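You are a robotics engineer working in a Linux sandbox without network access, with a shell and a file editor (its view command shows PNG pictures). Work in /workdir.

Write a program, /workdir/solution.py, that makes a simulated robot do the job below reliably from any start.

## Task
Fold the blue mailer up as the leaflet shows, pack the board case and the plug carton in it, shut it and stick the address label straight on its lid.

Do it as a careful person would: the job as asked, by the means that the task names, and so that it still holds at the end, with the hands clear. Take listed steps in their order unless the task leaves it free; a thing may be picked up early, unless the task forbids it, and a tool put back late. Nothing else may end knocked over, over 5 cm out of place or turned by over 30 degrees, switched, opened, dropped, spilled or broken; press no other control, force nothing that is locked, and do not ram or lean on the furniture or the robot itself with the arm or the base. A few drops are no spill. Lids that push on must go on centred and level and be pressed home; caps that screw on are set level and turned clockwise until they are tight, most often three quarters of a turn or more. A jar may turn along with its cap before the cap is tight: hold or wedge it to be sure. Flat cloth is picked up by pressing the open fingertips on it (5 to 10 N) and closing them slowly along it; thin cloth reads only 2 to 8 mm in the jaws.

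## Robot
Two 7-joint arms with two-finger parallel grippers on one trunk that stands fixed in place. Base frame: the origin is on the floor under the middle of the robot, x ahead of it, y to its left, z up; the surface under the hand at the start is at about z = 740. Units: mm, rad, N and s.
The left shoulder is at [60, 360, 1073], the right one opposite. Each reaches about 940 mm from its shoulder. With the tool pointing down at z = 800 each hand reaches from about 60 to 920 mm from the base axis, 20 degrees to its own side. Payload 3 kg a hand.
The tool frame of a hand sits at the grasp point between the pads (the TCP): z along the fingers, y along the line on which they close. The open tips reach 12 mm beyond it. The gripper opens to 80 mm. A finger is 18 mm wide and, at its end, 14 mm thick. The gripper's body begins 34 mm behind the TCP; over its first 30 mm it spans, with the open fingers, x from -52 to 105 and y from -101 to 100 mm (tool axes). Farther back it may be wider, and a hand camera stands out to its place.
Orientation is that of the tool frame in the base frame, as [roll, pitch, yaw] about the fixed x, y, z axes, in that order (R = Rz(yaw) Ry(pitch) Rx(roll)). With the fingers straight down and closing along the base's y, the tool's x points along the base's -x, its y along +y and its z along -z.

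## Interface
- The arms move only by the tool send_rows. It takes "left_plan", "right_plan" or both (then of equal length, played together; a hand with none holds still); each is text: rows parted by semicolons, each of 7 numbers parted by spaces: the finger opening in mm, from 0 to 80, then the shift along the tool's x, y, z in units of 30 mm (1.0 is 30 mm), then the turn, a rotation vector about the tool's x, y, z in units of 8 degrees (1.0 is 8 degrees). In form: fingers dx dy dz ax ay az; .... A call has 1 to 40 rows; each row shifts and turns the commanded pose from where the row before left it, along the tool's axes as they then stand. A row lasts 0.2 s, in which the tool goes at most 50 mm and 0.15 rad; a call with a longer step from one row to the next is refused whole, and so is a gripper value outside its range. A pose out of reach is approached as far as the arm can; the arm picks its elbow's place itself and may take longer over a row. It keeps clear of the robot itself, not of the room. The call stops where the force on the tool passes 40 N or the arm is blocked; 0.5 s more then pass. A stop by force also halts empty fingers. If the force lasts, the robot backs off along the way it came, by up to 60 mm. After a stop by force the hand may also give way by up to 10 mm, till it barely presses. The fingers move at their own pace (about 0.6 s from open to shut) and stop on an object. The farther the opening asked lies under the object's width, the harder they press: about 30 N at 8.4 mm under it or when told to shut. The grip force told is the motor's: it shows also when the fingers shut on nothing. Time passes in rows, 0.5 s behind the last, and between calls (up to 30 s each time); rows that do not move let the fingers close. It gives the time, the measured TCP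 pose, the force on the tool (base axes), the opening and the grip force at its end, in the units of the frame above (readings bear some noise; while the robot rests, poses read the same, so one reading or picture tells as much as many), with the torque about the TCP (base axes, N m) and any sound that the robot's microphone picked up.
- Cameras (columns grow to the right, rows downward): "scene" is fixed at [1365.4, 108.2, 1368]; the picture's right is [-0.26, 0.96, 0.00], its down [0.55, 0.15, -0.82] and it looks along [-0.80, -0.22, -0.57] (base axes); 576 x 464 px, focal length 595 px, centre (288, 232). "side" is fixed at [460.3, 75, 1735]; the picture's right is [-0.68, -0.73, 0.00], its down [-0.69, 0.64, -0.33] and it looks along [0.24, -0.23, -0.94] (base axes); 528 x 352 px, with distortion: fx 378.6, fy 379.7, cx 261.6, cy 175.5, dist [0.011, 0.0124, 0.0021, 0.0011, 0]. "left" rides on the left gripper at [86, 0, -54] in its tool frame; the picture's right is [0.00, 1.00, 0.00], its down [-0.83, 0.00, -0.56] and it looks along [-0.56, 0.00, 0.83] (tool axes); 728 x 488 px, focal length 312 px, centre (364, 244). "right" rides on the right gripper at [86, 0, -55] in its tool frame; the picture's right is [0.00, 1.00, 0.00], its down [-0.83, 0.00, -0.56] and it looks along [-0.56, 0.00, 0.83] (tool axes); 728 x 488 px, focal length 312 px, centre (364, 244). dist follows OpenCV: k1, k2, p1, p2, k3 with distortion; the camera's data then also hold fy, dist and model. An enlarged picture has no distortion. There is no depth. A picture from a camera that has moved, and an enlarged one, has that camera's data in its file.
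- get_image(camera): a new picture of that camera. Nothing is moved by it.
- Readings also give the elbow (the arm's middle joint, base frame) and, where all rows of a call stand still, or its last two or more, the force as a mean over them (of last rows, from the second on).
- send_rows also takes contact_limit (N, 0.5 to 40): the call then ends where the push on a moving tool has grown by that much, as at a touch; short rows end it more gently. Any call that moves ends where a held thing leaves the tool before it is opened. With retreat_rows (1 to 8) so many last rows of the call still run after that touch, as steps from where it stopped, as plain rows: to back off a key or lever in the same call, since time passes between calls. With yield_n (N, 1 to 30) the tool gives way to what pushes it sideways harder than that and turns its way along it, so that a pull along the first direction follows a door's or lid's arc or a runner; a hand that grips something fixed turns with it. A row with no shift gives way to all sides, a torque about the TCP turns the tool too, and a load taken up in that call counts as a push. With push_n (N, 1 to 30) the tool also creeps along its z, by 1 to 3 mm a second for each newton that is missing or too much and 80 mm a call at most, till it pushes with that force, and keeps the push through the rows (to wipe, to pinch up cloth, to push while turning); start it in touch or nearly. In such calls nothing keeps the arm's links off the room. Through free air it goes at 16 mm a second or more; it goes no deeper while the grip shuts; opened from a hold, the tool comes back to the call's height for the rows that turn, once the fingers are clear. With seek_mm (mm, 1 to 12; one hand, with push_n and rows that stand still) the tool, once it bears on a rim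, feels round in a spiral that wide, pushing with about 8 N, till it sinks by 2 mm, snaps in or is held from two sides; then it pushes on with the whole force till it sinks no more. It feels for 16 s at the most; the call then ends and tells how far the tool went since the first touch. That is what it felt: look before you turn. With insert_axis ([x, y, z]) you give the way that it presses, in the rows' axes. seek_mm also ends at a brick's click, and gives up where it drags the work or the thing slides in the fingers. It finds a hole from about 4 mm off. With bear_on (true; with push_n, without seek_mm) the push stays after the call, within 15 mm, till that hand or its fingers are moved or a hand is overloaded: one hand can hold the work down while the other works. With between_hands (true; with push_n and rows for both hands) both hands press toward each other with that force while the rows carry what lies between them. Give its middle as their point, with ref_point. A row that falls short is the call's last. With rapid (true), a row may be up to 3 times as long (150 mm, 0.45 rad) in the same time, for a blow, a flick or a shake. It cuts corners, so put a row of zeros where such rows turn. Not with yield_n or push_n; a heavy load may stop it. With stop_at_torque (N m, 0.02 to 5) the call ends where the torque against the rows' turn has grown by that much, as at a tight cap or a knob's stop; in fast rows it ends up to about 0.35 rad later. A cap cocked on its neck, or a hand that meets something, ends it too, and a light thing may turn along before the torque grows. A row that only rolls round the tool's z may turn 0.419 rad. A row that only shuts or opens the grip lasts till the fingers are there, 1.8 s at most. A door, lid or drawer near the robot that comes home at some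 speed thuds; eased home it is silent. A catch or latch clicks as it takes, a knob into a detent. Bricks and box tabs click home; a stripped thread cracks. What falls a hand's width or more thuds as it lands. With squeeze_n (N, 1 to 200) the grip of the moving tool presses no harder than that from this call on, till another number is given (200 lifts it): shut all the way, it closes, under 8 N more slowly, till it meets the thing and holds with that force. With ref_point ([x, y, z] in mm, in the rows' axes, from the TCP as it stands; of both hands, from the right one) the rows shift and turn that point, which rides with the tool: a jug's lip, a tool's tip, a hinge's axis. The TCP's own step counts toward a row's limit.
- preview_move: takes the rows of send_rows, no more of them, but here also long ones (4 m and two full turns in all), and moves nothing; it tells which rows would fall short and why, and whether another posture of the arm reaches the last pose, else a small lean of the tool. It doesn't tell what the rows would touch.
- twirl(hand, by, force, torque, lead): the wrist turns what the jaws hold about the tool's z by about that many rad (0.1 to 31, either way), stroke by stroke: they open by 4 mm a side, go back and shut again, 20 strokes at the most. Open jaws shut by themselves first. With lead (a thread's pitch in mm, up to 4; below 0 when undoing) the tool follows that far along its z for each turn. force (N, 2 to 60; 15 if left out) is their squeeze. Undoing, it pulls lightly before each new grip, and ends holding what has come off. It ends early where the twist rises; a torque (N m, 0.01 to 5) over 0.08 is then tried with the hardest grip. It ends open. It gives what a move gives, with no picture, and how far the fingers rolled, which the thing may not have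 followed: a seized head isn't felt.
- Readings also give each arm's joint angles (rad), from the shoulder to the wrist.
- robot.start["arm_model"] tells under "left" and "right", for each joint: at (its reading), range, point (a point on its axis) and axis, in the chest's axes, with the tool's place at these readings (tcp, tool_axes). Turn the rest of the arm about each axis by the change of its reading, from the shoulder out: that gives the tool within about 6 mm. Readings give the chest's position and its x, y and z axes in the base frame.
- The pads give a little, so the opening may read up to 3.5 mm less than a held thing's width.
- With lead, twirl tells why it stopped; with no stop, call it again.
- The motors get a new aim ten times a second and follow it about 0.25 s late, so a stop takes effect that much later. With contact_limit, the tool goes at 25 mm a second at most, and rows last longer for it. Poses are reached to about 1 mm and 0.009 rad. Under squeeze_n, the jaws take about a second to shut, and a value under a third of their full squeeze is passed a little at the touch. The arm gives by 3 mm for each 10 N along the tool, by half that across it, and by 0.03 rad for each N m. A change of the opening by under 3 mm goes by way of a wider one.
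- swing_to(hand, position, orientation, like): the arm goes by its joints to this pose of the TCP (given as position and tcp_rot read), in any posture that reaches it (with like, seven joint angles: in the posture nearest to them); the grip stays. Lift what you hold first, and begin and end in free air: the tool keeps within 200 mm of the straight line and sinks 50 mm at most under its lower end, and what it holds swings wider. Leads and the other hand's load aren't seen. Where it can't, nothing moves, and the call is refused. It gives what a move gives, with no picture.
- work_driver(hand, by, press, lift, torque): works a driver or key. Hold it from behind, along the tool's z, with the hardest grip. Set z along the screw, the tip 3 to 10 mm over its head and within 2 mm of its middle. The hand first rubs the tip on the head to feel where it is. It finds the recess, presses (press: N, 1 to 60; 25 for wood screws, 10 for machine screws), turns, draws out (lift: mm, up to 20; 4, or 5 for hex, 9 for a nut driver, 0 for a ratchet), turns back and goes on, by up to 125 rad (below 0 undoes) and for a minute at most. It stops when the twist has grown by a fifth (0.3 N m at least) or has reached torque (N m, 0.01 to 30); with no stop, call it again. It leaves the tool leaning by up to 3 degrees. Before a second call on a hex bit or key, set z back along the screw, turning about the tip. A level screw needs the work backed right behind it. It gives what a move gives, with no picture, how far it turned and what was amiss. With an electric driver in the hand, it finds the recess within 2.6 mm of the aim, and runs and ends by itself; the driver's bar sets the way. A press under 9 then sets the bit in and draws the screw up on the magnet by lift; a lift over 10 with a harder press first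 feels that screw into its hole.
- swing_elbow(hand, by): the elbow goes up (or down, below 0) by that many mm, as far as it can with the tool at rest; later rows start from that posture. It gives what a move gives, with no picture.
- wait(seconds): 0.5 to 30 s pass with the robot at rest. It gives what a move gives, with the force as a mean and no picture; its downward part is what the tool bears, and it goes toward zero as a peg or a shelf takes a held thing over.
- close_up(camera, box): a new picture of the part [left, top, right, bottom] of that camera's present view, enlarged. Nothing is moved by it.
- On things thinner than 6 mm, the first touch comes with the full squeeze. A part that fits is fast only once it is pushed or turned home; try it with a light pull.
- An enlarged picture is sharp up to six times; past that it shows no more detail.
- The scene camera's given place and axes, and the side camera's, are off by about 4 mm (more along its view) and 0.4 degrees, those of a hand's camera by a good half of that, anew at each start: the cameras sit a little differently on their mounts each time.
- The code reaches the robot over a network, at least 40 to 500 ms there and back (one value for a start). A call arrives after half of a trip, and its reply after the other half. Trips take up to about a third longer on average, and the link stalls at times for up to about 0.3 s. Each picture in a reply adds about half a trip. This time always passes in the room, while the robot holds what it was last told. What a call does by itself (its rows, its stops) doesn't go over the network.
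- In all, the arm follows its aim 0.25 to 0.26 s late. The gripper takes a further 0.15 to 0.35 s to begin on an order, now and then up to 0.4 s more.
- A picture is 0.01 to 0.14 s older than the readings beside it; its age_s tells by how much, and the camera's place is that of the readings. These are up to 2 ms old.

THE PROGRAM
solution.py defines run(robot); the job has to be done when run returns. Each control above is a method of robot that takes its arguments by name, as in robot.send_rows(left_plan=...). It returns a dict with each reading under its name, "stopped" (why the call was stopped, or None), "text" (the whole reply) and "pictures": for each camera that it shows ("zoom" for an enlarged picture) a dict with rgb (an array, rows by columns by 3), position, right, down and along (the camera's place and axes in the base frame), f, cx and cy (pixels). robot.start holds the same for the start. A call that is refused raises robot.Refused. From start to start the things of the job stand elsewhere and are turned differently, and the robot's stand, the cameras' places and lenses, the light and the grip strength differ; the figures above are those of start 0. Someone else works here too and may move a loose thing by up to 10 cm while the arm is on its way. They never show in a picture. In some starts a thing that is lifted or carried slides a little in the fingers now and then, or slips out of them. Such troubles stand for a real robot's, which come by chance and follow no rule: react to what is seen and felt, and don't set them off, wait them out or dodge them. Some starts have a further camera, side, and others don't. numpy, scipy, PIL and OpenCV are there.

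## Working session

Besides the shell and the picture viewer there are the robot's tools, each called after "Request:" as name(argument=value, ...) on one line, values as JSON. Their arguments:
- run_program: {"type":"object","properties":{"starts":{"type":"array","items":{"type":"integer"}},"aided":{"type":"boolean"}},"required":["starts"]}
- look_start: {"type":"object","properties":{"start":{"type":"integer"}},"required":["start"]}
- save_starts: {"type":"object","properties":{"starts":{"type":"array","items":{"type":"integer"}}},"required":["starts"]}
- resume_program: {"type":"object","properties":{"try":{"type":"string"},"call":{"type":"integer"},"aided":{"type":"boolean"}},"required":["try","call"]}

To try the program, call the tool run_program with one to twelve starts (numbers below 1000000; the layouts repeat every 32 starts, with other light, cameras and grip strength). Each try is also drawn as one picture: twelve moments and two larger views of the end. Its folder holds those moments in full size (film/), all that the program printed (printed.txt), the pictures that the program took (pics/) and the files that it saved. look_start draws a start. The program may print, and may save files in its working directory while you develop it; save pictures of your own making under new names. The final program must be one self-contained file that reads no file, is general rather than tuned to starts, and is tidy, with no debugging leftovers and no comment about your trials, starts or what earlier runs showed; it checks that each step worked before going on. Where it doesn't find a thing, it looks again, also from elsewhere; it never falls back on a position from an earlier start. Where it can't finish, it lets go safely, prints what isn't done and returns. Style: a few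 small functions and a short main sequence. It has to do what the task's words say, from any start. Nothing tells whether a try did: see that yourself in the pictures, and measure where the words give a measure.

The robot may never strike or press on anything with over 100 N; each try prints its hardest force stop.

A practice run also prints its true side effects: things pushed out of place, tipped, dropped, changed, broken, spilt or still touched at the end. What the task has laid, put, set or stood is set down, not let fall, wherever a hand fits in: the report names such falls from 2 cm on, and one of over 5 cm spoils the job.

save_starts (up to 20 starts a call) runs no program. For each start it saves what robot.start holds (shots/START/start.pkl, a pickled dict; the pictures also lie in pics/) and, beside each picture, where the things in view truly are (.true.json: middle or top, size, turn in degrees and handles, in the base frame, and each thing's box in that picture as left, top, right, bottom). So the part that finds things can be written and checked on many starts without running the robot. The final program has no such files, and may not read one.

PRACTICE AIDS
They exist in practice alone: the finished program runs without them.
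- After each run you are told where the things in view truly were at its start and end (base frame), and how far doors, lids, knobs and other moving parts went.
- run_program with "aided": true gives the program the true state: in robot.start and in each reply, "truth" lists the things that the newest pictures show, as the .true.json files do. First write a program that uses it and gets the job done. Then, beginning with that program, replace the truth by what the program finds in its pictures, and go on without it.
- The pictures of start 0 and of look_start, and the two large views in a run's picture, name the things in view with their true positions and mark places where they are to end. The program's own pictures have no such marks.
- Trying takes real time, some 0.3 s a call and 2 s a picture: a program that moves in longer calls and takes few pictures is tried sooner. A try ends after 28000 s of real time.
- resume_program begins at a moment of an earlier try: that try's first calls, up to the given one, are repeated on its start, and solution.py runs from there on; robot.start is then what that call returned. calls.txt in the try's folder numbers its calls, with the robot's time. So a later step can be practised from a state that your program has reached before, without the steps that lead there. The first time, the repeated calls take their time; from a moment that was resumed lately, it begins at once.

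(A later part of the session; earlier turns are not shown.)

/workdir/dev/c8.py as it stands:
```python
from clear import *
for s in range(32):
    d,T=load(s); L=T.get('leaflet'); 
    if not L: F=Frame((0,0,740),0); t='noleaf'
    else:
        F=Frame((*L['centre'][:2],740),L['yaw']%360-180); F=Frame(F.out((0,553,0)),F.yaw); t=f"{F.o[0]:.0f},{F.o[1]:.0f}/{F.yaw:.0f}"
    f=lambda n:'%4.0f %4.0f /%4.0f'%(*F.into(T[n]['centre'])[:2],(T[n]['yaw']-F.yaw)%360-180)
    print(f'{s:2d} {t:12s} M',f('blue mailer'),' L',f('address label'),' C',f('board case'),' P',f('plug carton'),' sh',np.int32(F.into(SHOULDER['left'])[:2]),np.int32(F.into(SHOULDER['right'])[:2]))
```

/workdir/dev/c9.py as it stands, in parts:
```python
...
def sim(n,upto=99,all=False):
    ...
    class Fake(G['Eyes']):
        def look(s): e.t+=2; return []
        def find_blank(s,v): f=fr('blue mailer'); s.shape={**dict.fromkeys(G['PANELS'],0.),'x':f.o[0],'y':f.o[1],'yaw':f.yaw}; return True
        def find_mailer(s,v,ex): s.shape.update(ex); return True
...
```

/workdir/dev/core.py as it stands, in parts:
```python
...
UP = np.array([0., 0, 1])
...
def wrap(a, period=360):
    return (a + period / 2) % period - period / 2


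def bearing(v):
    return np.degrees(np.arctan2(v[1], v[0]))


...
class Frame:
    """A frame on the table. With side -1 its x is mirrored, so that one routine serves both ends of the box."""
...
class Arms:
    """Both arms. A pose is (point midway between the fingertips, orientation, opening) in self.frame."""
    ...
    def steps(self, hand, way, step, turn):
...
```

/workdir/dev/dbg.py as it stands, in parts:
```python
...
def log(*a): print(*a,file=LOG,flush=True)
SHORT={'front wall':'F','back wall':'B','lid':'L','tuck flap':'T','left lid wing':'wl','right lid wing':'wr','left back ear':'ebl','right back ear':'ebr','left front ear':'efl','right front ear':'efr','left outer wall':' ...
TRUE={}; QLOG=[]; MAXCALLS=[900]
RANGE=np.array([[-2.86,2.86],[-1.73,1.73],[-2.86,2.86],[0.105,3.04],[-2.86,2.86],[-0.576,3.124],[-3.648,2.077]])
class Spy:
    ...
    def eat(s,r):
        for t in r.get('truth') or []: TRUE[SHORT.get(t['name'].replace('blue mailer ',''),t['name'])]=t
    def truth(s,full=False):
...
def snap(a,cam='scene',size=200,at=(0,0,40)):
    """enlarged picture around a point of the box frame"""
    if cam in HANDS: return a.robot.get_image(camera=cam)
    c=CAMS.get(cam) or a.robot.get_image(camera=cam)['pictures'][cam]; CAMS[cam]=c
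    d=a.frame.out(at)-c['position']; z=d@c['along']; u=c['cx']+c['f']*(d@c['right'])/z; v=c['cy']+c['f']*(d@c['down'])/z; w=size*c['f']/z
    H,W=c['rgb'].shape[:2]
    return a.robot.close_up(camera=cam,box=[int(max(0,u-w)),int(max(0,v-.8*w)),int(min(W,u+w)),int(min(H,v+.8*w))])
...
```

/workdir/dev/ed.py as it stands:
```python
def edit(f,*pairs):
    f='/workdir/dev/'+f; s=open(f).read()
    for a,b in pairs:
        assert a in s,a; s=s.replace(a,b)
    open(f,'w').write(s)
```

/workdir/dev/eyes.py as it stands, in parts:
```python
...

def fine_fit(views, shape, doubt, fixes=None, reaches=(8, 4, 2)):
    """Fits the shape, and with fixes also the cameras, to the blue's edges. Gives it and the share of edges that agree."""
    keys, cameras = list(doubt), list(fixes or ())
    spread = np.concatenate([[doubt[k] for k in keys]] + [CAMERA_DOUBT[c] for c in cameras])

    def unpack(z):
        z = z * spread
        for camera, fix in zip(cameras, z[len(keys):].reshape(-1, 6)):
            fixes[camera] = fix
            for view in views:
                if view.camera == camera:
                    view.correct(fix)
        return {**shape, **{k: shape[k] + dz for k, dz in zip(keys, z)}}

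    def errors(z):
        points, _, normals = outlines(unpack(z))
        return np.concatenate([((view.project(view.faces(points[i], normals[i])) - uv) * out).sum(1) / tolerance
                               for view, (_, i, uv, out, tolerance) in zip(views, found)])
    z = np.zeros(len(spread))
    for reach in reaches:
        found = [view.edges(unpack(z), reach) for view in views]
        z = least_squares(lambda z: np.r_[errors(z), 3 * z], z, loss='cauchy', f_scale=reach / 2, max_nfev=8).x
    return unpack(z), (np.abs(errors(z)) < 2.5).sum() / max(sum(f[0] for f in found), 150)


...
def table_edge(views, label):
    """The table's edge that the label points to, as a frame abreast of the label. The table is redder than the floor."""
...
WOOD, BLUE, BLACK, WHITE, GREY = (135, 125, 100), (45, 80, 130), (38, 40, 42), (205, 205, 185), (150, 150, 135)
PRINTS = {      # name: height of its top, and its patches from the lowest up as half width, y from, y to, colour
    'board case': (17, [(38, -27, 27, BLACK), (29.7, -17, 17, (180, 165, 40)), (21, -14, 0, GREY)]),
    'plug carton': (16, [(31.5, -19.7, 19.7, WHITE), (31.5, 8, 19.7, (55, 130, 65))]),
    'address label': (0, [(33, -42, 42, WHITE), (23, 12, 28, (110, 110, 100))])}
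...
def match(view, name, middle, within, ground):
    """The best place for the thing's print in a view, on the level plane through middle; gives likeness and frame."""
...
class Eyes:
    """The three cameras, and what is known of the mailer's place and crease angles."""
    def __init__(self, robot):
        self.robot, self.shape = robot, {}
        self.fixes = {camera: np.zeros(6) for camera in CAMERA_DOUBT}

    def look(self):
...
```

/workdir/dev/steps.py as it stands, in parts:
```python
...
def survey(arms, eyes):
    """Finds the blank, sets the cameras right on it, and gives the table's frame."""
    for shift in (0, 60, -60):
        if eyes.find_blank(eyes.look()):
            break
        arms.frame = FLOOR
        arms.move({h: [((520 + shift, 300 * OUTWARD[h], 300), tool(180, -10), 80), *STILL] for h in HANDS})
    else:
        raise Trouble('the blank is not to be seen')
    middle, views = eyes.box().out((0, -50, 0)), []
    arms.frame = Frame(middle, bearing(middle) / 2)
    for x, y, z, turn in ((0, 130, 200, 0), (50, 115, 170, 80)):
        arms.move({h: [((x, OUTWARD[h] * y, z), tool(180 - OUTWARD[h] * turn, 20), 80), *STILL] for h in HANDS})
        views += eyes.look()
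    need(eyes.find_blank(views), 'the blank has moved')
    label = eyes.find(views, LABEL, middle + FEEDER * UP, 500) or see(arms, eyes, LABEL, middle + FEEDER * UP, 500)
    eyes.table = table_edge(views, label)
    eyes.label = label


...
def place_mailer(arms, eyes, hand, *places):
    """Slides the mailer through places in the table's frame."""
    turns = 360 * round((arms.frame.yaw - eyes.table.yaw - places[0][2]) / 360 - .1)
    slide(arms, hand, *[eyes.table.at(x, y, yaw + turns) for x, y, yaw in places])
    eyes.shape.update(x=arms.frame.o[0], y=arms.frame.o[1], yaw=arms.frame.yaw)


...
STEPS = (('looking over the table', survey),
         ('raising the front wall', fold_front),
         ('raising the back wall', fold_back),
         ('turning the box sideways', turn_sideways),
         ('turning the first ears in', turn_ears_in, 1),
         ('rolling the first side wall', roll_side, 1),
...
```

```bash
cd /workdir/dev; export OMP_NUM_THREADS=1 OPENBLAS_NUM_THREADS=1; python3 c8.py | cut -c1-150
```

```text
 0 695,120/0    M  -76 -162 /   9  L -275 -332 /   8  C  215 -381 / -81  P  142 -262 /   3  sh [-635  240] [-635 -480]
 1 676,127/0    M -117 -121 /  -7  L -310 -320 /  -7  C  149 -366 /  89  P   40 -369 / -96  sh [-616  233] [-616 -487]
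 2 645,120/0    M  -59 -153 /  19  L -293 -308 /  10  C  199 -367 /  49  P  204  -52 / -27  sh [-585  240] [-585 -480]
 3 652,121/0    M  -59 -127 / -15  L -274 -324 /  -5  C  181 -337 / 167  P  195 -106 / 104  sh [-592  239] [-592 -481]
 4 645,120/0    M  -16 -142 / -20  L -292 -260 /  -1  C  148 -352 / -52  P  165  -45 /-138  sh [-585  240] [-585 -480]
 5 645,120/0    M  -36 -142 /  19  L -279 -337 /  -1  C  193 -385 /  49  P  192 -209 /  69  sh [-585  240] [-585 -480]
 6 645,120/0    M  -14 -146 / -22  L -296 -303 /   3  C  145 -344 / -67  P  198  -85 / 101  sh [-585  240] [-585 -480]
 7 657,68/0     M  -72 -142 /  -4  L -292 -314 /   4  C  156 -302 /  53  P  186  -54 /  23  sh [-597  292] [-597 -428]
 8 645,120/0    M  -26 -116 /   2  L -283 -291 /  14  C  165 -341 /  55  P  187 -227 / 132  sh [-585  240] [-585 -480]
 9 645,20/0     M  -27 -159 /  -7  L -294 -319 /  -2  C  182 -278 /-133  P  211  -67 / 110  sh [-585  340] [-585 -380]
10 687,122/1    M  -51 -134 /  -7  L -295 -340 /   1  C  137 -343 / -71  P  214 -251 /  20  sh [-623  248] [-635 -470]
11 645,120/0    M  -70 -136 /  12  L -280 -328 /  14  C  129 -363 /   4  P  146 -210 / 160  sh [-585  240] [-585 -480]
12 645,120/0    M  -58  -84 /  -3  L -285 -324 /   1  C  185 -370 / -65  P  154 -234 /-153  sh [-585  240] [-585 -480]
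13 665,128/1    M  -45 -104 / -15  L -312 -317 /   7  C  147 -366 /-178  P  163  -56 / 113  sh [-601  242] [-613 -477]
14 noleaf       M  583  178 /  39  L  550 -103 /  35  C  877  153 / -76  P  848  287 / 148  sh [ 60 360] [  60 -360]
15 645,120/0    M  -29 -117 /  25  L -264 -294 / -18  C  196 -287 /  79  P  217 -177 /  94  sh [-585  240] [-585 -480]
16 627,28/1     M  -62 -167 /   3  L -274 -263 /  -4  C  201 -319 /-119  P  203  -72 / -35  sh [-561  341] [-574 -377]
17 618,74/1     M  -27 -170 /  -8  L -274 -274 /   3  C  216 -326 /  12  P  182  -68 / -40  sh [-553  295] [-565 -424]
18 432,531/46   M  -61 -159 /   4  L -284 -269 /  -3  C  217 -258 /-178  P  219  -82 / -92  sh [-381  148] [-899 -351]
19 645,120/0    M  -40 -101 / -11  L -274 -315 /  10  C  205 -270 /  -8  P  191  -41 /   8  sh [-585  240] [-585 -480]
20 658,119/0    M  -30 -174 / -16  L -269 -281 / -22  C  173 -313 /   1  P  162  -70 / -24  sh [-598  241] [-598 -479]
21 noleaf       M  644   22 /   1  L  410 -192 /   3  C  871 -254 /  25  P  886  -96 /-152  sh [ 60 360] [  60 -360]
22 645,120/0    M  -43 -105 /  19  L -285 -329 /   6  C  206 -274 / 113  P  199 -157 / 119  sh [-585  240] [-585 -480]
23 662,122/0    M  -90 -102 /  12  L -304 -328 /   9  C  127 -319 /  38  P  174 -178 /   5  sh [-602  238] [-602 -482]
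24 653,71/-1    M  -62 -167 /  17  L -239 -317 /  17  C  205 -323 / 118  P  189 -193 /-125  sh [-597  278] [-585 -441]
25 645,20/0     M  -49 -126 /  15  L -288 -266 /   4  C  169 -348 / 102  P  216  -88 / -69  sh [-585  340] [-585 -380]
26 645,120/0    M -105 -174 /  10  L -289 -317 /   5  C  183 -298 /   7  P  175  -58 /  23  sh [-585  240] [-585 -480]
27 noleaf       M  508  351 /  62  L  490   87 /  68  C  835  338 /  79  P  660  599 /  88  sh [ 60 360] [  60 -360]
28 670,125/1    M  -75 -152 /  -9  L -306 -254 /   3  C  103 -325 / 120  P  140  -74 / -74  sh [-606  245] [-618 -474]
29 710,120/0    M -119 -117 / -12  L -352 -293 /  -6  C   95 -274 / -56  P   79  -53 /-116  sh [-650  240] [-650 -480]
30 645,120/0    M  -69 -183 /-109  L -244 -315 / -17  C  156 -359 /-123  P  196 -180 / -28  sh [-585  240] [-585 -480]
31 701,22/-1    M  -60 -122 /  18  L -283 -270 /   3  C  152 -342 / 132  P  212 -209 /-137  sh [-646  326] [-633 -393]
```

```bash
cd /workdir/dev; python3 - <<'E'
from ed import edit
edit('eyes.py',("""        self.robot, self.shape = robot, {}
""","""        self.robot, self.shape = robot, {}
        self.table = self.label = None
"""))
edit('steps.py',("""    eyes.table = table_edge(views, label)
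    eyes.label = label
""","""    eyes.label = Frame(label.o, bearing(middle) + wrap(label.yaw - bearing(middle), 180))
    eyes.table = table_edge(views, eyes.label)
"""))
edit('dbg.py',("MAXCALLS=[900]","MAXCALLS=[1500]"))
E
cat > wrap.py <<'E'

import builtins, traceback
def print(*a,**k):
    builtins.print(*a,**k)
    if 'file' not in k: log('PRINT',*a)
def nm(k): return k if isinstance(k,str) else k[0].replace(' ear','E')+('+' if k[1]>0 else '-')
def instrument(spy):
    o0,o1,o2,o3,o4=Arms.__init__,Eyes.find_mailer,Eyes.find,Eyes.find_blank,fine_fit
    last={}
    def ff(*a,**k):
        r=o4(*a,**k); last.setdefault('q',[]).append(round(r[1],2)); return r
    globals()['fine_fit']=ff
    def init(s,r): o0(s,r); spy.arms=s
    def shape(s):
        t=TRUE.get('blue mailer'); h=s.shape; q=last.pop('q',0)
        if not h: return f'none q{q}'
        e=f" err({h['x']-t['centre'][0]:.0f},{h['y']-t['centre'][1]:.0f},{wrap(h['yaw']-t['yaw']-180):.1f})" if t else ''
        return f"({h['x']:.0f},{h['y']:.0f},{h['yaw']:.0f}){e} q{q} "+' '.join(f'{nm(k)}={v:.0f}' for k,v in h.items() if k not in('x','y','yaw') and v and k[0] not in('rim','lining'))+' || '+spy.truth(True)
    def fm(s,v,ex): t=time.process_time(); r=o1(s,v,ex); log(f'SEE mailer {r} cpu{time.process_time()-t:.0f}',shape(s)); return r
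    def fb(s,v): t=time.process_time(); r=o3(s,v); log(f'SEE blank {r} cpu{time.process_time()-t:.0f}',shape(s)); return r
    def fi(s,v,name,near,within,ground=WOOD):
        t0=time.process_time(); ms=[match(w,name,near+PRINTS[name][0]*UP,within,ground) for w in v]; t=TRUE.get(name); f=max(ms,key=lambda m:m[0])[1]
        e=f" err({f.o[0]-t['centre'][0]:.0f},{f.o[1]-t['centre'][1]:.0f},{wrap(f.yaw-t['yaw'],180):.1f})" if t else ''
        log(f'SEE {name} cpu{time.process_time()-t0:.0f} ({f.o[0]:.0f},{f.o[1]:.0f},{f.yaw:.0f}){e}',[round(float(m[0]),2) for m in ms])
        om=globals()['match']; it=iter(ms); globals()['match']=lambda *a:next(it)
        try: return o2(s,v,name,near,within,ground)
        finally: globals()['match']=om
    Arms.__init__,Eyes.find_mailer,Eyes.find,Eyes.find_blank=init,fm,fi,fb
    def wrapstep(i,f):
        def job(arms,eyes,*d):
            log(f'STEP {i} {f.__name__}{d} call {spy.n} t{arms.now["time"]:.0f}',f'table {eyes.table.o[:2]} {eyes.table.yaw:.0f}' if i==1 else '')
            fr=lambda f:f and (f.o,f.yaw,f.side)
            pickle.dump(dict(step=i,shape=eyes.shape,fixes=eyes.fixes,table=fr(eyes.table),label=fr(eyes.label),frame=fr(arms.frame),aim=arms.aim,off=arms.off),open(f'state{spy.n}.pkl','wb'))
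            try: f(arms,eyes,*d)
            except (Trouble,spy.Refused): raise
            except Exception: log(traceback.format_exc()); raise
        return job
    globals()['STEPS']=tuple((n,wrapstep(i,f),*d) for i,(n,f,*d) in enumerate(STEPS))
real_run=run
def run(robot):
    spy=Spy(robot); instrument(spy); real_run(spy); snap_end(spy)
def snap_end(spy):
    a=spy.arms; snap(a,'scene',150); log('END',spy.truth(True))
E
cat > ../mk <<'E'
#!/bin/bash
# mk: final program; mk dbg [extra]: with logging
cd /workdir; cat dev/core.py dev/eyes.py dev/job.py dev/steps.py > solution.py
if [ -n "$1" ]; then cat dev/dbg.py dev/wrap.py >> solution.py; fi
if [ -n "$2" ]; then cat dev/$2.py >> solution.py; fi
python3 -m py_compile solution.py
E
cd ..; ./mk dbg
```

```text
(no output)
```

Request:
run_program(starts=[0,7,9,12], aided=true)

```text
start 0: the program crashed; ended at 192 s after 76 calls; force stops 0; side effects: ship box front is still touched; picture: runs/059_start0/film.png
truly, at the start (base frame, mm): blue mailer middle [619.0, -42.0, 741.0], turned -171.0 degrees; board case middle [910.0, -261.0, 748.0], turned 99.0 degrees; blue mailer inside top [619.0, -46.0, 743.0], turned -171.0 degrees; plug carton middle [837.0, -142.0, 748.0], turned -177.0 degrees; address label middle [420.0, -212.0, 815.0], turned -172.0 degrees; label feeder middle [425.0, -253.0, 777.0], turned -172.0 degrees; blue mailer right lid wing middle [542.0, -227.0, 741.0], turned to 0.0 degrees (shut 90.0, open 0.0); blue mailer right back ear middle [518.0, -143.0, 741.0], turned to 0.0 degrees (shut 90.0, open 0.0); blue mailer lid middle [644.0, -211.0, 741.0], turned to -0.0 degrees (shut 90.0, open 0.0); blue mailer tuck flap middle [656.0, -291.0, 741.0], turned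 to -0.0 degrees (shut 90.0, open 0.0); leaflet middle [695.0, -433.0, 873.0], turned 180.0 degrees; blue mailer right wall top middle [465.0, -66.0, 741.0], turned to 0.0 degrees (shut 90.0, open 0.0); blue mailer right inner wall middle [433.0, -71.0, 741.0], turned to 0.0 degrees (shut 90.0, open 0.0); blue mailer back wall middle [632.0, -128.0, 741.0], turned to -0.0 degrees (shut 90.0, open 0.0); blue mailer right outer wall middle [497.0, -61.0, 741.0], turned to -0.0 degrees (shut 90.0, open 0.0); blue mailer front wall middle [606.0, 42.0, 741.0], turned to 0.0 degrees (shut 90.0, open 0.0)
truly, at the end (base frame, mm): blue mailer middle [620.0, -46.0, 742.0], turned -172.0 degrees; board case middle [910.0, -261.0, 748.0], turned 99.0 degrees; blue mailer inside top [620.0, -50.0, 743.0], turned -172.0 degrees; plug carton middle [837.0, -142.0, 748.0], turned -177.0 degrees; address label middle [420.0, -212.0, 815.0], turned -172.0 degrees; blue mailer right front ear middle [498.0, 0.0, 770.0], turned to -12.0 degrees (shut 90.0, open 0.0); blue mailer front wall middle [612.0, 10.0, 771.0], turned to 89.9 degrees (shut 90.0, open 0.0); blue mailer right outer wall middle [498.0, -63.0, 742.0], turned to 0.2 degrees (shut 90.0, open 0.0); blue mailer right wall top middle [465.0, -67.0, 742.0], turned to -0.3 degrees (shut 90.0, open 0.0); blue mailer back wall middle [627.0, -101.0, 771.0], turned to 91.4 degrees (shut 90.0, open 0.0); blue mailer right lid wing middle [524.0, -113.0, 856.0], turned to -0.1 degrees (shut 90.0, open 0.0); blue mailer right back ear middle [522.0, -132.0, 770.0], turned to -40.1 degrees (shut 90.0, open 0.0); blue mailer right inner wall middle [433.0, -71.0, 742.0], turned to 0.3 degrees (shut 90.0, open 0.0); blue mailer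 lid middle [627.0, -99.0, 855.0], turned to 0.6 degrees (shut 90.0, open 0.0); blue mailer tuck flap middle [627.0, -96.0, 936.0], turned to 0.7 degrees (shut 90.0, open 0.0); blue mailer left front ear middle [724.0, 31.0, 770.0], turned to -12.0 degrees (shut 90.0, open 0.0)
truly, parts that move: blue mailer right lid wing turns from 90 (shut) to 0 (open) degrees: 0 at the start, -0.1 to 0.1 on the way, -0.1 at the end; blue mailer right back ear turns from 90 (shut) to 0 (open) degrees: 0 at the start, -70.7 to 0.1 on the way, -40.1 at the end; blue mailer lid turns from 90 (shut) to 0 (open) degrees: -0 at the start, -4.3 to 7.7 on the way, 0.6 at the end; blue mailer tuck flap turns from 90 (shut) to 0 (open) degrees: -0 at the start, -0 to 1.1 on the way, 0.7 at the end; blue mailer right wall top turns from 90 (shut) to 0 (open) degrees: 0 at the start, -0.4 to 0 on the way, -0.3 at the end; blue mailer right inner wall turns from 90 (shut) to 0 (open) degrees: 0 at the start, 0 to 0.5 on the way, 0.3 at the end; blue mailer back wall turns from 90 (shut) to 0 (open) degrees: -0 at the start, -0 to 160.2 on the way, 91.4 at the end; blue mailer right outer wall turns from 90 (shut) to 0 (open) degrees: -0 at the start, -0.2 to 1.6 on the way, 0.2 at the end
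Traceback (most recent call last):
  File "solution.py", line 1243, in run
    spy=Spy(robot); instrument(spy); real_run(spy); snap_end(spy)
                                     ~~~~~~~~^^^^^
  File "solution.py", line 1123, in run
    step(arms, eyes, *details)
    ~~~~^^^^^^^^^^^^^^^^^^^^^^
  File "solution.py", line 1236, in job
    try: f(arms,eyes,*d)
         ~^^^^^^^^^^^^^^
  File "solution.py", line 954, in turn_sideways
    place_mailer(arms, eyes, hand, *[(155, -115, yaw - 25), (160, -115, -90)] * (yaw > -65), (235, -112, -90))
                                    ~~~~~~~~~~~~~~~~~~~~~~~~~~~~~~~~~~~~~~~~~~^~~~~~~~~~~~~
TypeError: can't multiply sequence by non-int of type 'numpy.bool'

start 7: the program crashed; ended at 173 s after 71 calls; force stops 0; side effects: ship box front is still touched; picture: runs/059_start7/film.png
truly, at the start (base frame, mm): blue mailer middle [585.0, -74.0, 741.0], turned 176.0 degrees; board case middle [813.0, -234.0, 748.0], turned -127.0 degrees; blue mailer inside top [584.0, -78.0, 743.0], turned 176.0 degrees; plug carton middle [843.0, 14.0, 748.0], turned -157.0 degrees; address label middle [365.0, -246.0, 815.0], turned -176.0 degrees; label feeder middle [369.0, -287.0, 777.0], turned -176.0 degrees; blue mailer right lid wing middle [468.0, -236.0, 741.0], turned to 0.0 degrees (shut 90.0, open 0.0); blue mailer left front ear middle [706.0, 2.0, 741.0], turned to -0.0 degrees (shut 90.0, open 0.0); blue mailer tuck flap middle [566.0, -324.0, 741.0], turned to -0.0 degrees (shut 90.0, open 0.0); blue mailer front wall middle [591.0, 12.0, 741.0], turned to 0.0 degrees (shut 90.0, open 0.0); leaflet middle [657.0, -485.0, 873.0], turned 180.0 degrees; blue mailer lid middle [572.0, -243.0, 741.0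], turned to -0.0 degrees (shut 90.0, open 0.0); blue mailer right back ear middle [464.0, -149.0, 741.0], turned to 0.0 degrees (shut 90.0, open 0.0); blue mailer right front ear middle [477.0, 20.0, 741.0], turned to -0.0 degrees (shut 90.0, open 0.0); blue mailer left outer wall middle [707.0, -83.0, 741.0], turned to -0.0 degrees (shut 90.0, open 0.0); blue mailer back wall middle [578.0, -159.0, 741.0], turned to -0.0 degrees (shut 90.0, open 0.0)
truly, at the end (base frame, mm): blue mailer middle [585.0, -74.0, 742.0], turned 175.0 degrees; board case middle [813.0, -234.0, 748.0], turned -127.0 degrees; blue mailer inside top [585.0, -78.0, 743.0], turned 175.0 degrees; plug carton middle [843.0, 14.0, 748.0], turned -157.0 degrees; address label middle [365.0, -246.0, 815.0], turned -176.0 degrees; blue mailer right front ear middle [477.0, -3.0, 770.0], turned to -9.5 degrees (shut 90.0, open 0.0); blue mailer front wall middle [590.0, -18.0, 771.0], turned to 89.8 degrees (shut 90.0, open 0.0); blue mailer right outer wall middle [463.0, -63.0, 742.0], turned to 0.1 degrees (shut 90.0, open 0.0); blue mailer right wall top middle [430.0, -60.0, 742.0], turned to -0.1 degrees (shut 90.0, open 0.0); blue mailer right lid wing middle [477.0, -117.0, 856.0], turned to -0.0 degrees (shut 90.0, open 0.0); blue mailer back wall middle [580.0, -129.0, 771.0], turned to 92.0 degrees (shut 90.0, open 0.0); blue mailer right back ear middle [470.0, -135.0, 770.0], turned to -39.6 degrees (shut 90.0, open 0.0); blue mailer right inner wall middle [398.0, -57.0, 742.0], turned to 0.3 degrees (shut 90.0, open 0.0); blue mailer lid middle [580.0, -126.0, 855.0], turned to 0.5 degrees (shut 90.0, open 0.0); blue mailer tuck flap middle [581.0, -122.0, 936.0], turned to 0.6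 degrees (shut 90.0, open 0.0); blue mailer left front ear middle [705.0, -24.0, 770.0], turned to -9.5 degrees (shut 90.0, open 0.0)
truly, parts that move: blue mailer right lid wing turns from 90 (shut) to 0 (open) degrees: 0 at the start, 0 to 0.1 on the way, -0 at the end; blue mailer left front ear turns from 90 (shut) to 0 (open) degrees: -0 at the start, -22.1 to -0 on the way, -9.5 at the end; blue mailer tuck flap turns from 90 (shut) to 0 (open) degrees: -0 at the start, -0 to 1 on the way, 0.6 at the end; blue mailer front wall turns from 90 (shut) to 0 (open) degrees: 0 at the start, 0 to 144.2 on the way, 89.8 at the end; blue mailer lid turns from 90 (shut) to 0 (open) degrees: -0 at the start, -3.6 to 7.7 on the way, 0.5 at the end; blue mailer right back ear turns from 90 (shut) to 0 (open) degrees: 0 at the start, -69.8 to 0.1 on the way, -39.6 at the end; blue mailer right front ear turns from 90 (shut) to 0 (open) degrees: -0 at the start, -22.1 to -0 on the way, -9.5 at the end; blue mailer left outer wall turns from 90 (shut) to 0 (open) degrees: -0 at the start, -0 to 1.4 on the way, 0.1 at the end
Traceback (most recent call last):
  File "solution.py", line 1243, in run
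    spy=Spy(robot); instrument(spy); real_run(spy); snap_end(spy)
                                     ~~~~~~~~^^^^^
  File "solution.py", line 1123, in run
    step(arms, eyes, *details)
    ~~~~^^^^^^^^^^^^^^^^^^^^^^
  File "solution.py", line 1236, in job
    try: f(arms,eyes,*d)
         ~^^^^^^^^^^^^^^
  File "solution.py", line 954, in turn_sideways
    place_mailer(arms, eyes, hand, *[(155, -115, yaw - 25), (160, -115, -90)] * (yaw > -65), (235, -112, -90))
                                    ~~~~~~~~~~~~~~~~~~~~~~~~~~~~~~~~~~~~~~~~~~^~~~~~~~~~~~~
TypeError: can't multiply sequence by non-int of type 'numpy.bool'

start 9: the program crashed; ended at 178 s after 69 calls; force stops 0; side effects: ship box front is still touched; picture: runs/059_start9/film.png
truly, at the start (base frame, mm): blue mailer middle [618.0, -139.0, 741.0], turned 173.0 degrees; board case middle [827.0, -258.0, 748.0], turned 47.0 degrees; blue mailer inside top [617.0, -143.0, 743.0], turned 173.0 degrees; plug carton middle [856.0, -47.0, 748.0], turned -70.0 degrees; address label middle [351.0, -299.0, 815.0], turned 178.0 degrees; leaflet middle [645.0, -533.0, 873.0], turned 180.0 degrees; blue mailer tuck flap middle [588.0, -388.0, 741.0], turned to -0.0 degrees (shut 90.0, open 0.0); label feeder middle [350.0, -340.0, 777.0], turned 178.0 degrees; blue mailer right lid wing middle [494.0, -296.0, 741.0], turned to 0.0 degrees (shut 90.0, open 0.0); blue mailer lid middle [597.0, -308.0, 741.0], turned to -0.0 degrees (shut 90.0, open 0.0); blue mailer right back ear middle [493.0, -209.0, 741.0], turned to 0.0 degrees (shut 90.0, open 0.0); blue mailer right front ear middle [514.0, -41.0, 741.0], turned to -0.0 degrees (shut 90.0, open 0.0); blue mailer back wall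 middle [607.0, -224.0, 741.0], turned to -0.0 degrees (shut 90.0, open 0.0); blue mailer left lid wing middle [700.0, -321.0, 741.0], turned to 0.0 degrees (shut 90.0, open 0.0); blue mailer right inner wall middle [431.0, -116.0, 741.0], turned to 0.0 degrees (shut 90.0, open 0.0); blue mailer right wall top middle [463.0, -120.0, 741.0], turned to 0.0 degrees (shut 90.0, open 0.0)
truly, at the end (base frame, mm): blue mailer middle [617.0, -139.0, 742.0], turned 173.0 degrees; board case middle [827.0, -259.0, 748.0], turned 46.0 degrees; blue mailer inside top [617.0, -143.0, 743.0], turned 173.0 degrees; plug carton middle [856.0, -47.0, 748.0], turned -70.0 degrees; address label middle [351.0, -299.0, 815.0], turned 178.0 degrees; blue mailer right front ear middle [511.0, -64.0, 770.0], turned to -9.2 degrees (shut 90.0, open 0.0); blue mailer front wall middle [624.0, -83.0, 771.0], turned to 89.9 degrees (shut 90.0, open 0.0); blue mailer right outer wall middle [495.0, -123.0, 742.0], turned to 0.1 degrees (shut 90.0, open 0.0); blue mailer right wall top middle [462.0, -119.0, 742.0], turned to -0.1 degrees (shut 90.0, open 0.0); blue mailer back wall middle [610.0, -194.0, 771.0], turned to 92.2 degrees (shut 90.0, open 0.0); blue mailer right lid wing middle [508.0, -177.0, 856.0], turned to -0.1 degrees (shut 90.0, open 0.0); blue mailer right back ear middle [499.0, -195.0, 770.0], turned to -38.0 degrees (shut 90.0, open 0.0); blue mailer right inner wall middle [430.0, -115.0, 742.0], turned to 0.3 degrees (shut 90.0, open 0.0); blue mailer lid middle [610.0, -191.0, 855.0], turned to 0.3 degrees (shut 90.0, open 0.0); blue mailer tuck flap middle [611.0, -187.0, 936.0], turned to 0.7 degrees (shut 90.0, open 0.0); blue mailer left front ear middle [738.0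, -94.0, 770.0], turned to -9.2 degrees (shut 90.0, open 0.0)
truly, parts that move: blue mailer tuck flap turns from 90 (shut) to 0 (open) degrees: -0 at the start, -0 to 1 on the way, 0.7 at the end; blue mailer right lid wing turns from 90 (shut) to 0 (open) degrees: 0 at the start, -0.1 to 0.1 on the way, -0.1 at the end; blue mailer lid turns from 90 (shut) to 0 (open) degrees: -0 at the start, -4.2 to 7.5 on the way, 0.3 at the end; blue mailer right back ear turns from 90 (shut) to 0 (open) degrees: 0 at the start, -67.4 to 0.1 on the way, -38 at the end; blue mailer right front ear turns from 90 (shut) to 0 (open) degrees: -0 at the start, -21.2 to -0 on the way, -9.2 at the end; blue mailer back wall turns from 90 (shut) to 0 (open) degrees: -0 at the start, -0 to 159.3 on the way, 92.2 at the end; blue mailer left lid wing turns from 90 (shut) to 0 (open) degrees: 0 at the start, 0 to 0 on the way, -0 at the end; blue mailer right inner wall turns from 90 (shut) to 0 (open) degrees: 0 at the start, 0 to 0.5 on the way, 0.3 at the end
Traceback (most recent call last):
  File "solution.py", line 1243, in run
    spy=Spy(robot); instrument(spy); real_run(spy); snap_end(spy)
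                                     ~~~~~~~~^^^^^
  File "solution.py", line 1123, in run
    step(arms, eyes, *details)
    ~~~~^^^^^^^^^^^^^^^^^^^^^^
  File "solution.py", line 1236, in job
    try: f(arms,eyes,*d)
         ~^^^^^^^^^^^^^^
  File "solution.py", line 954, in turn_sideways
    place_mailer(arms, eyes, hand, *[(155, -115, yaw - 25), (160, -115, -90)] * (yaw > -65), (235, -112, -90))
                                    ~~~~~~~~~~~~~~~~~~~~~~~~~~~~~~~~~~~~~~~~~~^~~~~~~~~~~~~
TypeError: can't multiply sequence by non-int of type 'numpy.bool'

start 12: the program crashed; ended at 189 s after 71 calls; force stops 0; side effects: ship box front is still touched; picture: runs/059_start12/film.png
truly, at the start (base frame, mm): blue mailer middle [587.0, 36.0, 741.0], turned 177.0 degrees; board case middle [830.0, -250.0, 748.0], turned 115.0 degrees; blue mailer inside top [587.0, 32.0, 743.0], turned 177.0 degrees; plug carton middle [799.0, -114.0, 748.0], turned 27.0 degrees; address label middle [360.0, -204.0, 815.0], turned -179.0 degrees; leaflet middle [645.0, -433.0, 873.0], turned 180.0 degrees; blue mailer front wall middle [591.0, 122.0, 741.0], turned to -0.0 degrees (shut 90.0, open 0.0); label feeder middle [360.0, -245.0, 777.0], turned -179.0 degrees; blue mailer right front ear middle [477.0, 127.0, 741.0], turned to -0.0 degrees (shut 90.0, open 0.0); blue mailer tuck flap middle [573.0, -215.0, 741.0], turned to -0.0 degrees (shut 90.0, open 0.0); blue mailer left front ear middle [706.0, 115.0, 741.0], turned to -0.0 degrees (shut 90.0, open 0.0); blue mailer right outer wall middle [464.0, 43.0, 741.0], turned to -0.0 degrees (shut 90.0, open 0.0); blue mailer left outer wall middle [710.0, 30.0, 741.0], turned to -0.0 degrees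 (shut 90.0, open 0.0); blue mailer right wall top middle [431.0, 45.0, 741.0], turned to 0.0 degrees (shut 90.0, open 0.0); blue mailer back wall middle [582.0, -50.0, 741.0], turned to -0.0 degrees (shut 90.0, open 0.0); blue mailer left wall top middle [743.0, 28.0, 741.0], turned to 0.0 degrees (shut 90.0, open 0.0)
truly, at the end (base frame, mm): blue mailer middle [588.0, 37.0, 742.0], turned 176.0 degrees; board case middle [830.0, -250.0, 748.0], turned 115.0 degrees; blue mailer inside top [588.0, 33.0, 743.0], turned 176.0 degrees; plug carton middle [799.0, -114.0, 748.0], turned 27.0 degrees; address label middle [360.0, -204.0, 815.0], turned -179.0 degrees; blue mailer right front ear middle [478.0, 105.0, 770.0], turned to -8.4 degrees (shut 90.0, open 0.0); blue mailer front wall middle [592.0, 94.0, 771.0], turned to 89.9 degrees (shut 90.0, open 0.0); blue mailer right outer wall middle [466.0, 46.0, 742.0], turned to 0.1 degrees (shut 90.0, open 0.0); blue mailer right wall top middle [433.0, 48.0, 742.0], turned to -0.4 degrees (shut 90.0, open 0.0); blue mailer back wall middle [584.0, -18.0, 771.0], turned to 92.4 degrees (shut 90.0, open 0.0); blue mailer right lid wing middle [481.0, -7.0, 856.0], turned to -0.0 degrees (shut 90.0, open 0.0); blue mailer right back ear middle [474.0, -26.0, 770.0], turned to -40.1 degrees (shut 90.0, open 0.0); blue mailer right inner wall middle [401.0, 51.0, 742.0], turned to 0.4 degrees (shut 90.0, open 0.0); blue mailer lid middle [585.0, -14.0, 855.0], turned to 0.5 degrees (shut 90.0, open 0.0); blue mailer tuck flap middle [585.0, -10.0, 936.0], turned to 0.6 degrees (shut 90.0, open 0.0); blue mailer left front ear middle [707.0, 89.0, 770.0], turned to -8.4 degrees (shut 90.0, open 0.0)
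truly, parts that move: blue mailer front wall turns from 90 (shut) to 0 (open) degrees: -0 at the start, -0.1 to 143.6 on the way, 89.9 at the end; blue mailer right front ear turns from 90 (shut) to 0 (open) degrees: -0 at the start, -20.4 to -0 on the way, -8.4 at the end; blue mailer tuck flap turns from 90 (shut) to 0 (open) degrees: -0 at the start, -0 to 1.1 on the way, 0.6 at the end; blue mailer left front ear turns from 90 (shut) to 0 (open) degrees: -0 at the start, -20.4 to -0 on the way, -8.4 at the end; blue mailer right outer wall turns from 90 (shut) to 0 (open) degrees: -0 at the start, -0.4 to 1.6 on the way, 0.1 at the end; blue mailer left outer wall turns from 90 (shut) to 0 (open) degrees: -0 at the start, -0 to 1.3 on the way, 0.1 at the end; blue mailer right wall top turns from 90 (shut) to 0 (open) degrees: 0 at the start, -0.4 to 0 on the way, -0.4 at the end; blue mailer back wall turns from 90 (shut) to 0 (open) degrees: -0 at the start, -0 to 159.7 on the way, 92.4 at the end
Traceback (most recent call last):
  File "solution.py", line 1243, in run
    spy=Spy(robot); instrument(spy); real_run(spy); snap_end(spy)
                                     ~~~~~~~~^^^^^
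  File "solution.py", line 1123, in run
    step(arms, eyes, *details)
    ~~~~^^^^^^^^^^^^^^^^^^^^^^
  File "solution.py", line 1236, in job
    try: f(arms,eyes,*d)
         ~^^^^^^^^^^^^^^
  File "solution.py", line 954, in turn_sideways
    place_mailer(arms, eyes, hand, *[(155, -115, yaw - 25), (160, -115, -90)] * (yaw > -65), (235, -112, -90))
                                    ~~~~~~~~~~~~~~~~~~~~~~~~~~~~~~~~~~~~~~~~~~^~~~~~~~~~~~~
TypeError: can't multiply sequence by non-int of type 'numpy.bool'
```

```bash
cd /workdir; for s in 0 7 9 12; do ./lg $s 'SEE|STEP|PRINT' 190; done; ./lg 0 '^#([1-9]|1[0-9]|2[0-9]) ' 150 | grep -v get_image
```

```text
STEP 0 survey() call 0 t0 
SEE blank True cpu1 (619,-43,9) err(0,-1,-0.2) q[np.float64(0.95)]  || 
SEE blank True cpu1 (619,-43,8) err(-0,-1,-0.5) q[np.float64(0.97)]  || 
SEE address label cpu5 (420,-212,8) err(0,0,-0.2) [0.84, 0.55, 0.55, 0.84, 0.78, 0.66]
STEP 1 fold_front() call 12 t12 table [427.6 127.9] -1
SEE mailer True cpu0 (619,-43,9) err(-0,-1,-0.5) q[np.float64(0.83)] front=-1 back=-0 lid=0 flap=1 || 
SEE mailer True cpu1 (621,-45,8) err(-0,-1,-0.5) q[np.float64(0.84)] front=87 back=32 lid=-1 flap=0 || B=31 F=87 efl=-12 efr=-12
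STEP 2 fold_back() call 56 t124 
SEE mailer True cpu1 (620,-45,8) err(-1,-1,-0.4) q[np.float64(0.74)] front=71 back=97 lid=2 flap=1 backE+=-41 backE-=-39 || B=98 F=70 L=1 T=1 ebl=-72 ebr=-40 efl=-12 efr=-12
STEP 3 turn_sideways() call 74 t185 
STEP 0 survey() call 0 t0 
SEE blank True cpu1 (586,-75,-4) err(1,-1,-0.4) q[np.float64(0.94)]  || 
SEE blank True cpu1 (585,-73,-4) err(0,1,-0.2) q[np.float64(0.96)]  || 
SEE address label cpu5 (366,-248,4) err(1,-2,0.5) [0.85, 0.51, 0.57, 0.85, 0.83, 0.64]
STEP 1 fold_front() call 12 t10 table [363.   67.8] 1
SEE mailer True cpu0 (585,-73,-4) err(-0,1,-0.1) q[np.float64(0.74)] front=-0 back=-0 lid=0 flap=-1 || 
SEE mailer True cpu0 (586,-75,-5) err(-0,-0,-0.2) q[np.float64(0.82)] front=85 back=32 lid=-1 flap=1 || B=31 F=86 efl=-10 efr=-10
STEP 2 fold_back() call 50 t108 
SEE mailer True cpu1 (585,-74,-5) err(-1,1,-0.3) q[np.float64(0.73)] front=70 back=97 lid=1 flap=2 backE+=-41 backE-=-39 || B=98 F=69 L=1 T=1 ebl=-71 ebr=-40 efl=-10 efr=-10
STEP 3 turn_sideways() call 69 t166 
STEP 0 survey() call 0 t0 
SEE blank True cpu2 (617,-139,-7) err(-1,-0,0.1) q[np.float64(0.98)]  || 
SEE blank True cpu1 (617,-139,-7) err(-1,0,0.4) q[np.float64(0.91)]  || 
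SEE address label cpu5 (353,-301,-2) err(2,-2,0.5) [0.66, 0.57, 0.57, 0.87, 0.6, 0.6]
STEP 1 fold_front() call 12 t11 table [350.3  19.3] 0
SEE mailer True cpu0 (617,-138,-6) err(-1,1,0.5) q[np.float64(0.71)] front=-1 back=-0 lid=1 flap=-1 || 
SEE mailer True cpu0 (618,-140,-7) err(-0,-0,0.6) q[np.float64(0.8)] front=85 back=31 lid=-0 flap=1 || B=31 F=86 efl=-9 efr=-9
STEP 2 fold_back() call 49 t112 
SEE mailer True cpu1 (617,-139,-7) err(-1,0,0.7) q[np.float64(0.82)] front=71 back=97 lid=1 flap=2 backE+=-39 backE-=-37 || B=97 F=69 T=1 ebl=-69 ebr=-38 efl=-9 efr=-9
STEP 3 turn_sideways() call 67 t172 
STEP 0 survey() call 0 t0 
SEE blank True cpu2 (588,36,-3) err(1,-0,-0.2) q[np.float64(0.97)]  || 
SEE blank True cpu1 (588,37,-3) err(1,1,-0.3) q[np.float64(0.97)]  || 
SEE address label cpu5 (359,-204,0) err(-1,-0,-1.0) [0.76, 0.57, 0.6, 0.6, 0.83, 0.61]
STEP 1 fold_front() call 11 t11 table [353.8 111.6] 1
SEE mailer True cpu1 (587,37,-3) err(0,1,-0.2) q[np.float64(0.79)] front=-1 back=-1 lid=1 flap=-0 || 
SEE mailer True cpu0 (590,36,-4) err(-0,-0,-0.3) q[np.float64(0.82)] front=85 back=31 lid=-0 flap=0 || B=31 F=86 efl=-8 efr=-8
STEP 2 fold_back() call 51 t121 
SEE mailer True cpu1 (589,36,-4) err(0,0,-0.3) q[np.float64(0.73)] front=70 back=98 lid=0 flap=2 backE+=-40 backE-=-40 || B=98 F=69 T=1 ebl=-70 ebr=-40 efl=-8 efr=-8
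STEP 3 turn_sideways() call 69 t182 
#4 survey t5 L[2.3 132. 201.7] g80 f[0.4 0.5 0.4] R[1.9 -134.1 200.6] g80 f[1.2 0.5 -0.2]   
#8 survey t10 L[47.9 113.3 169. ] g80 f[-0.2 -0.5 -0.2] R[49.7 -112.6 168.6] g80 f[-0.2 -0.9 0.2] q[-0.1 0.7 0.6 1.7 -0.1 0.7 -1. ] q[-0.4 0.4 0.6 2. 
#9 raise_elbow<survey elbow left t12 [-0.1  0.7  0.6  1.7 -0.1  0.7 -1. ] -> [ 0.3  0.6  0.2  1.7  0.3  0.7 -1.3] 
#13 fold_front t25 L[55.3 133.2 59.1] g0 f[-0.2 -0.3 0. ] R[-22.3 -72.5 62.6] g60 f[0. 0.3 0.4] q[-0.3 0.7 0.6 2.1 0. 0.5 -1.5]   
#14 raise_elbow<fold_front elbow right t26 [-0.3  0.7  0.6  2.1  0.   0.5 -1.5] -> [-0.   0.6  0.4  2.1  0.4  0.5 -1.7] 
#18 crease_back<fold_front t29 L[53.3 135.8 8. ] g0 f[-0.3 0.1 -0.3] R[-19.5 -75.1 13. ] g60 f[-0. 0.4 0.5]   
#19 stand<crease_back t31 L[55.2 134.6 1.4] g0 f[-0.4 -0.6 0.1]   
#20 stand<crease_back t33 L[55.6 133.7 0.8] g0 f[-0.1 0.7 1.1]   
#21 stand<crease_back t34 L[55.6 133.6 0.7] g0 f[-1.5 1.1 4.7]   
#22 stand<crease_back t35 L[55.6 133.7 0.7] g0 f[-0.6 -0.2 3.1]   
#23 press<crease_back t37 R[-20.1 -73.5 6.3] g60 f[-6.1 -2.5 16.5] M[619,-42,742]/9/0  
#24 bear<press t39 R[-20.1 -73.5 6.3] g60 f[-6.8 -1.2 16.6]   
#25 bear<press t40 R[-20.1 -73.6 6.3] g60 f[-3.5 -0.3 13.6]   
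#26 lift_edge<crease_back t42 L[55.1 129.3 0.7] g0 f[0.2 2.5 2.6] fr[-3 -1 13]   
#27 nudge<lift_edge t43 L[55.3 128.6 0.7] g0 f[-0.9 6.4 3.9] fr[-3 0 14]   
#28 nudge<lift_edge t45 L[55.3 128.4 0.7] g0 f[0.7 8.1 2.3] fr[-2 0 14]   
#29 lift_edge<crease_back t48 L[56.5 105. 82.6] g0 f[0. 7.6 2.9] fr[-2 -1 14] B=26 F=7 M[621,-49,767]/8/26  
```

```bash
cd /workdir/dev; export OMP_NUM_THREADS=1 OPENBLAS_NUM_THREADS=1; python3 - <<'E'
from ed import edit
edit('steps.py',("""    place_mailer(arms, eyes, hand, *[(155, -115, yaw - 25), (160, -115, -90)] * (yaw > -65), (235, -112, -90))
""","""    past_feeder = [(155, -115, yaw - 25), (160, -115, -90)] if yaw > -65 else []
    place_mailer(arms, eyes, hand, *past_feeder, (235, -112, -90))
"""))
edit('wrap.py',("append(round(r[1],2))","append(round(float(r[1]),2))"))
edit('c9.py',("'yaw':f.yaw}; return True","'yaw':np.float64(f.yaw)}; return True"))
E
python3 c9.py 0 | tail -3 | cut -c1-100; cd ..; ./mk dbg
```

```text
  pack40 draw_nearer<draw: card=4(r.wrist#201)
  stick_label lay_label: arms=37(cam/palm#295)
{'survey': 7, 'elbow': 9, 'fold_front': 4, 'crease_back': 6, 'stand': 8, 'lift_edge': 15, 'raise_fro
```

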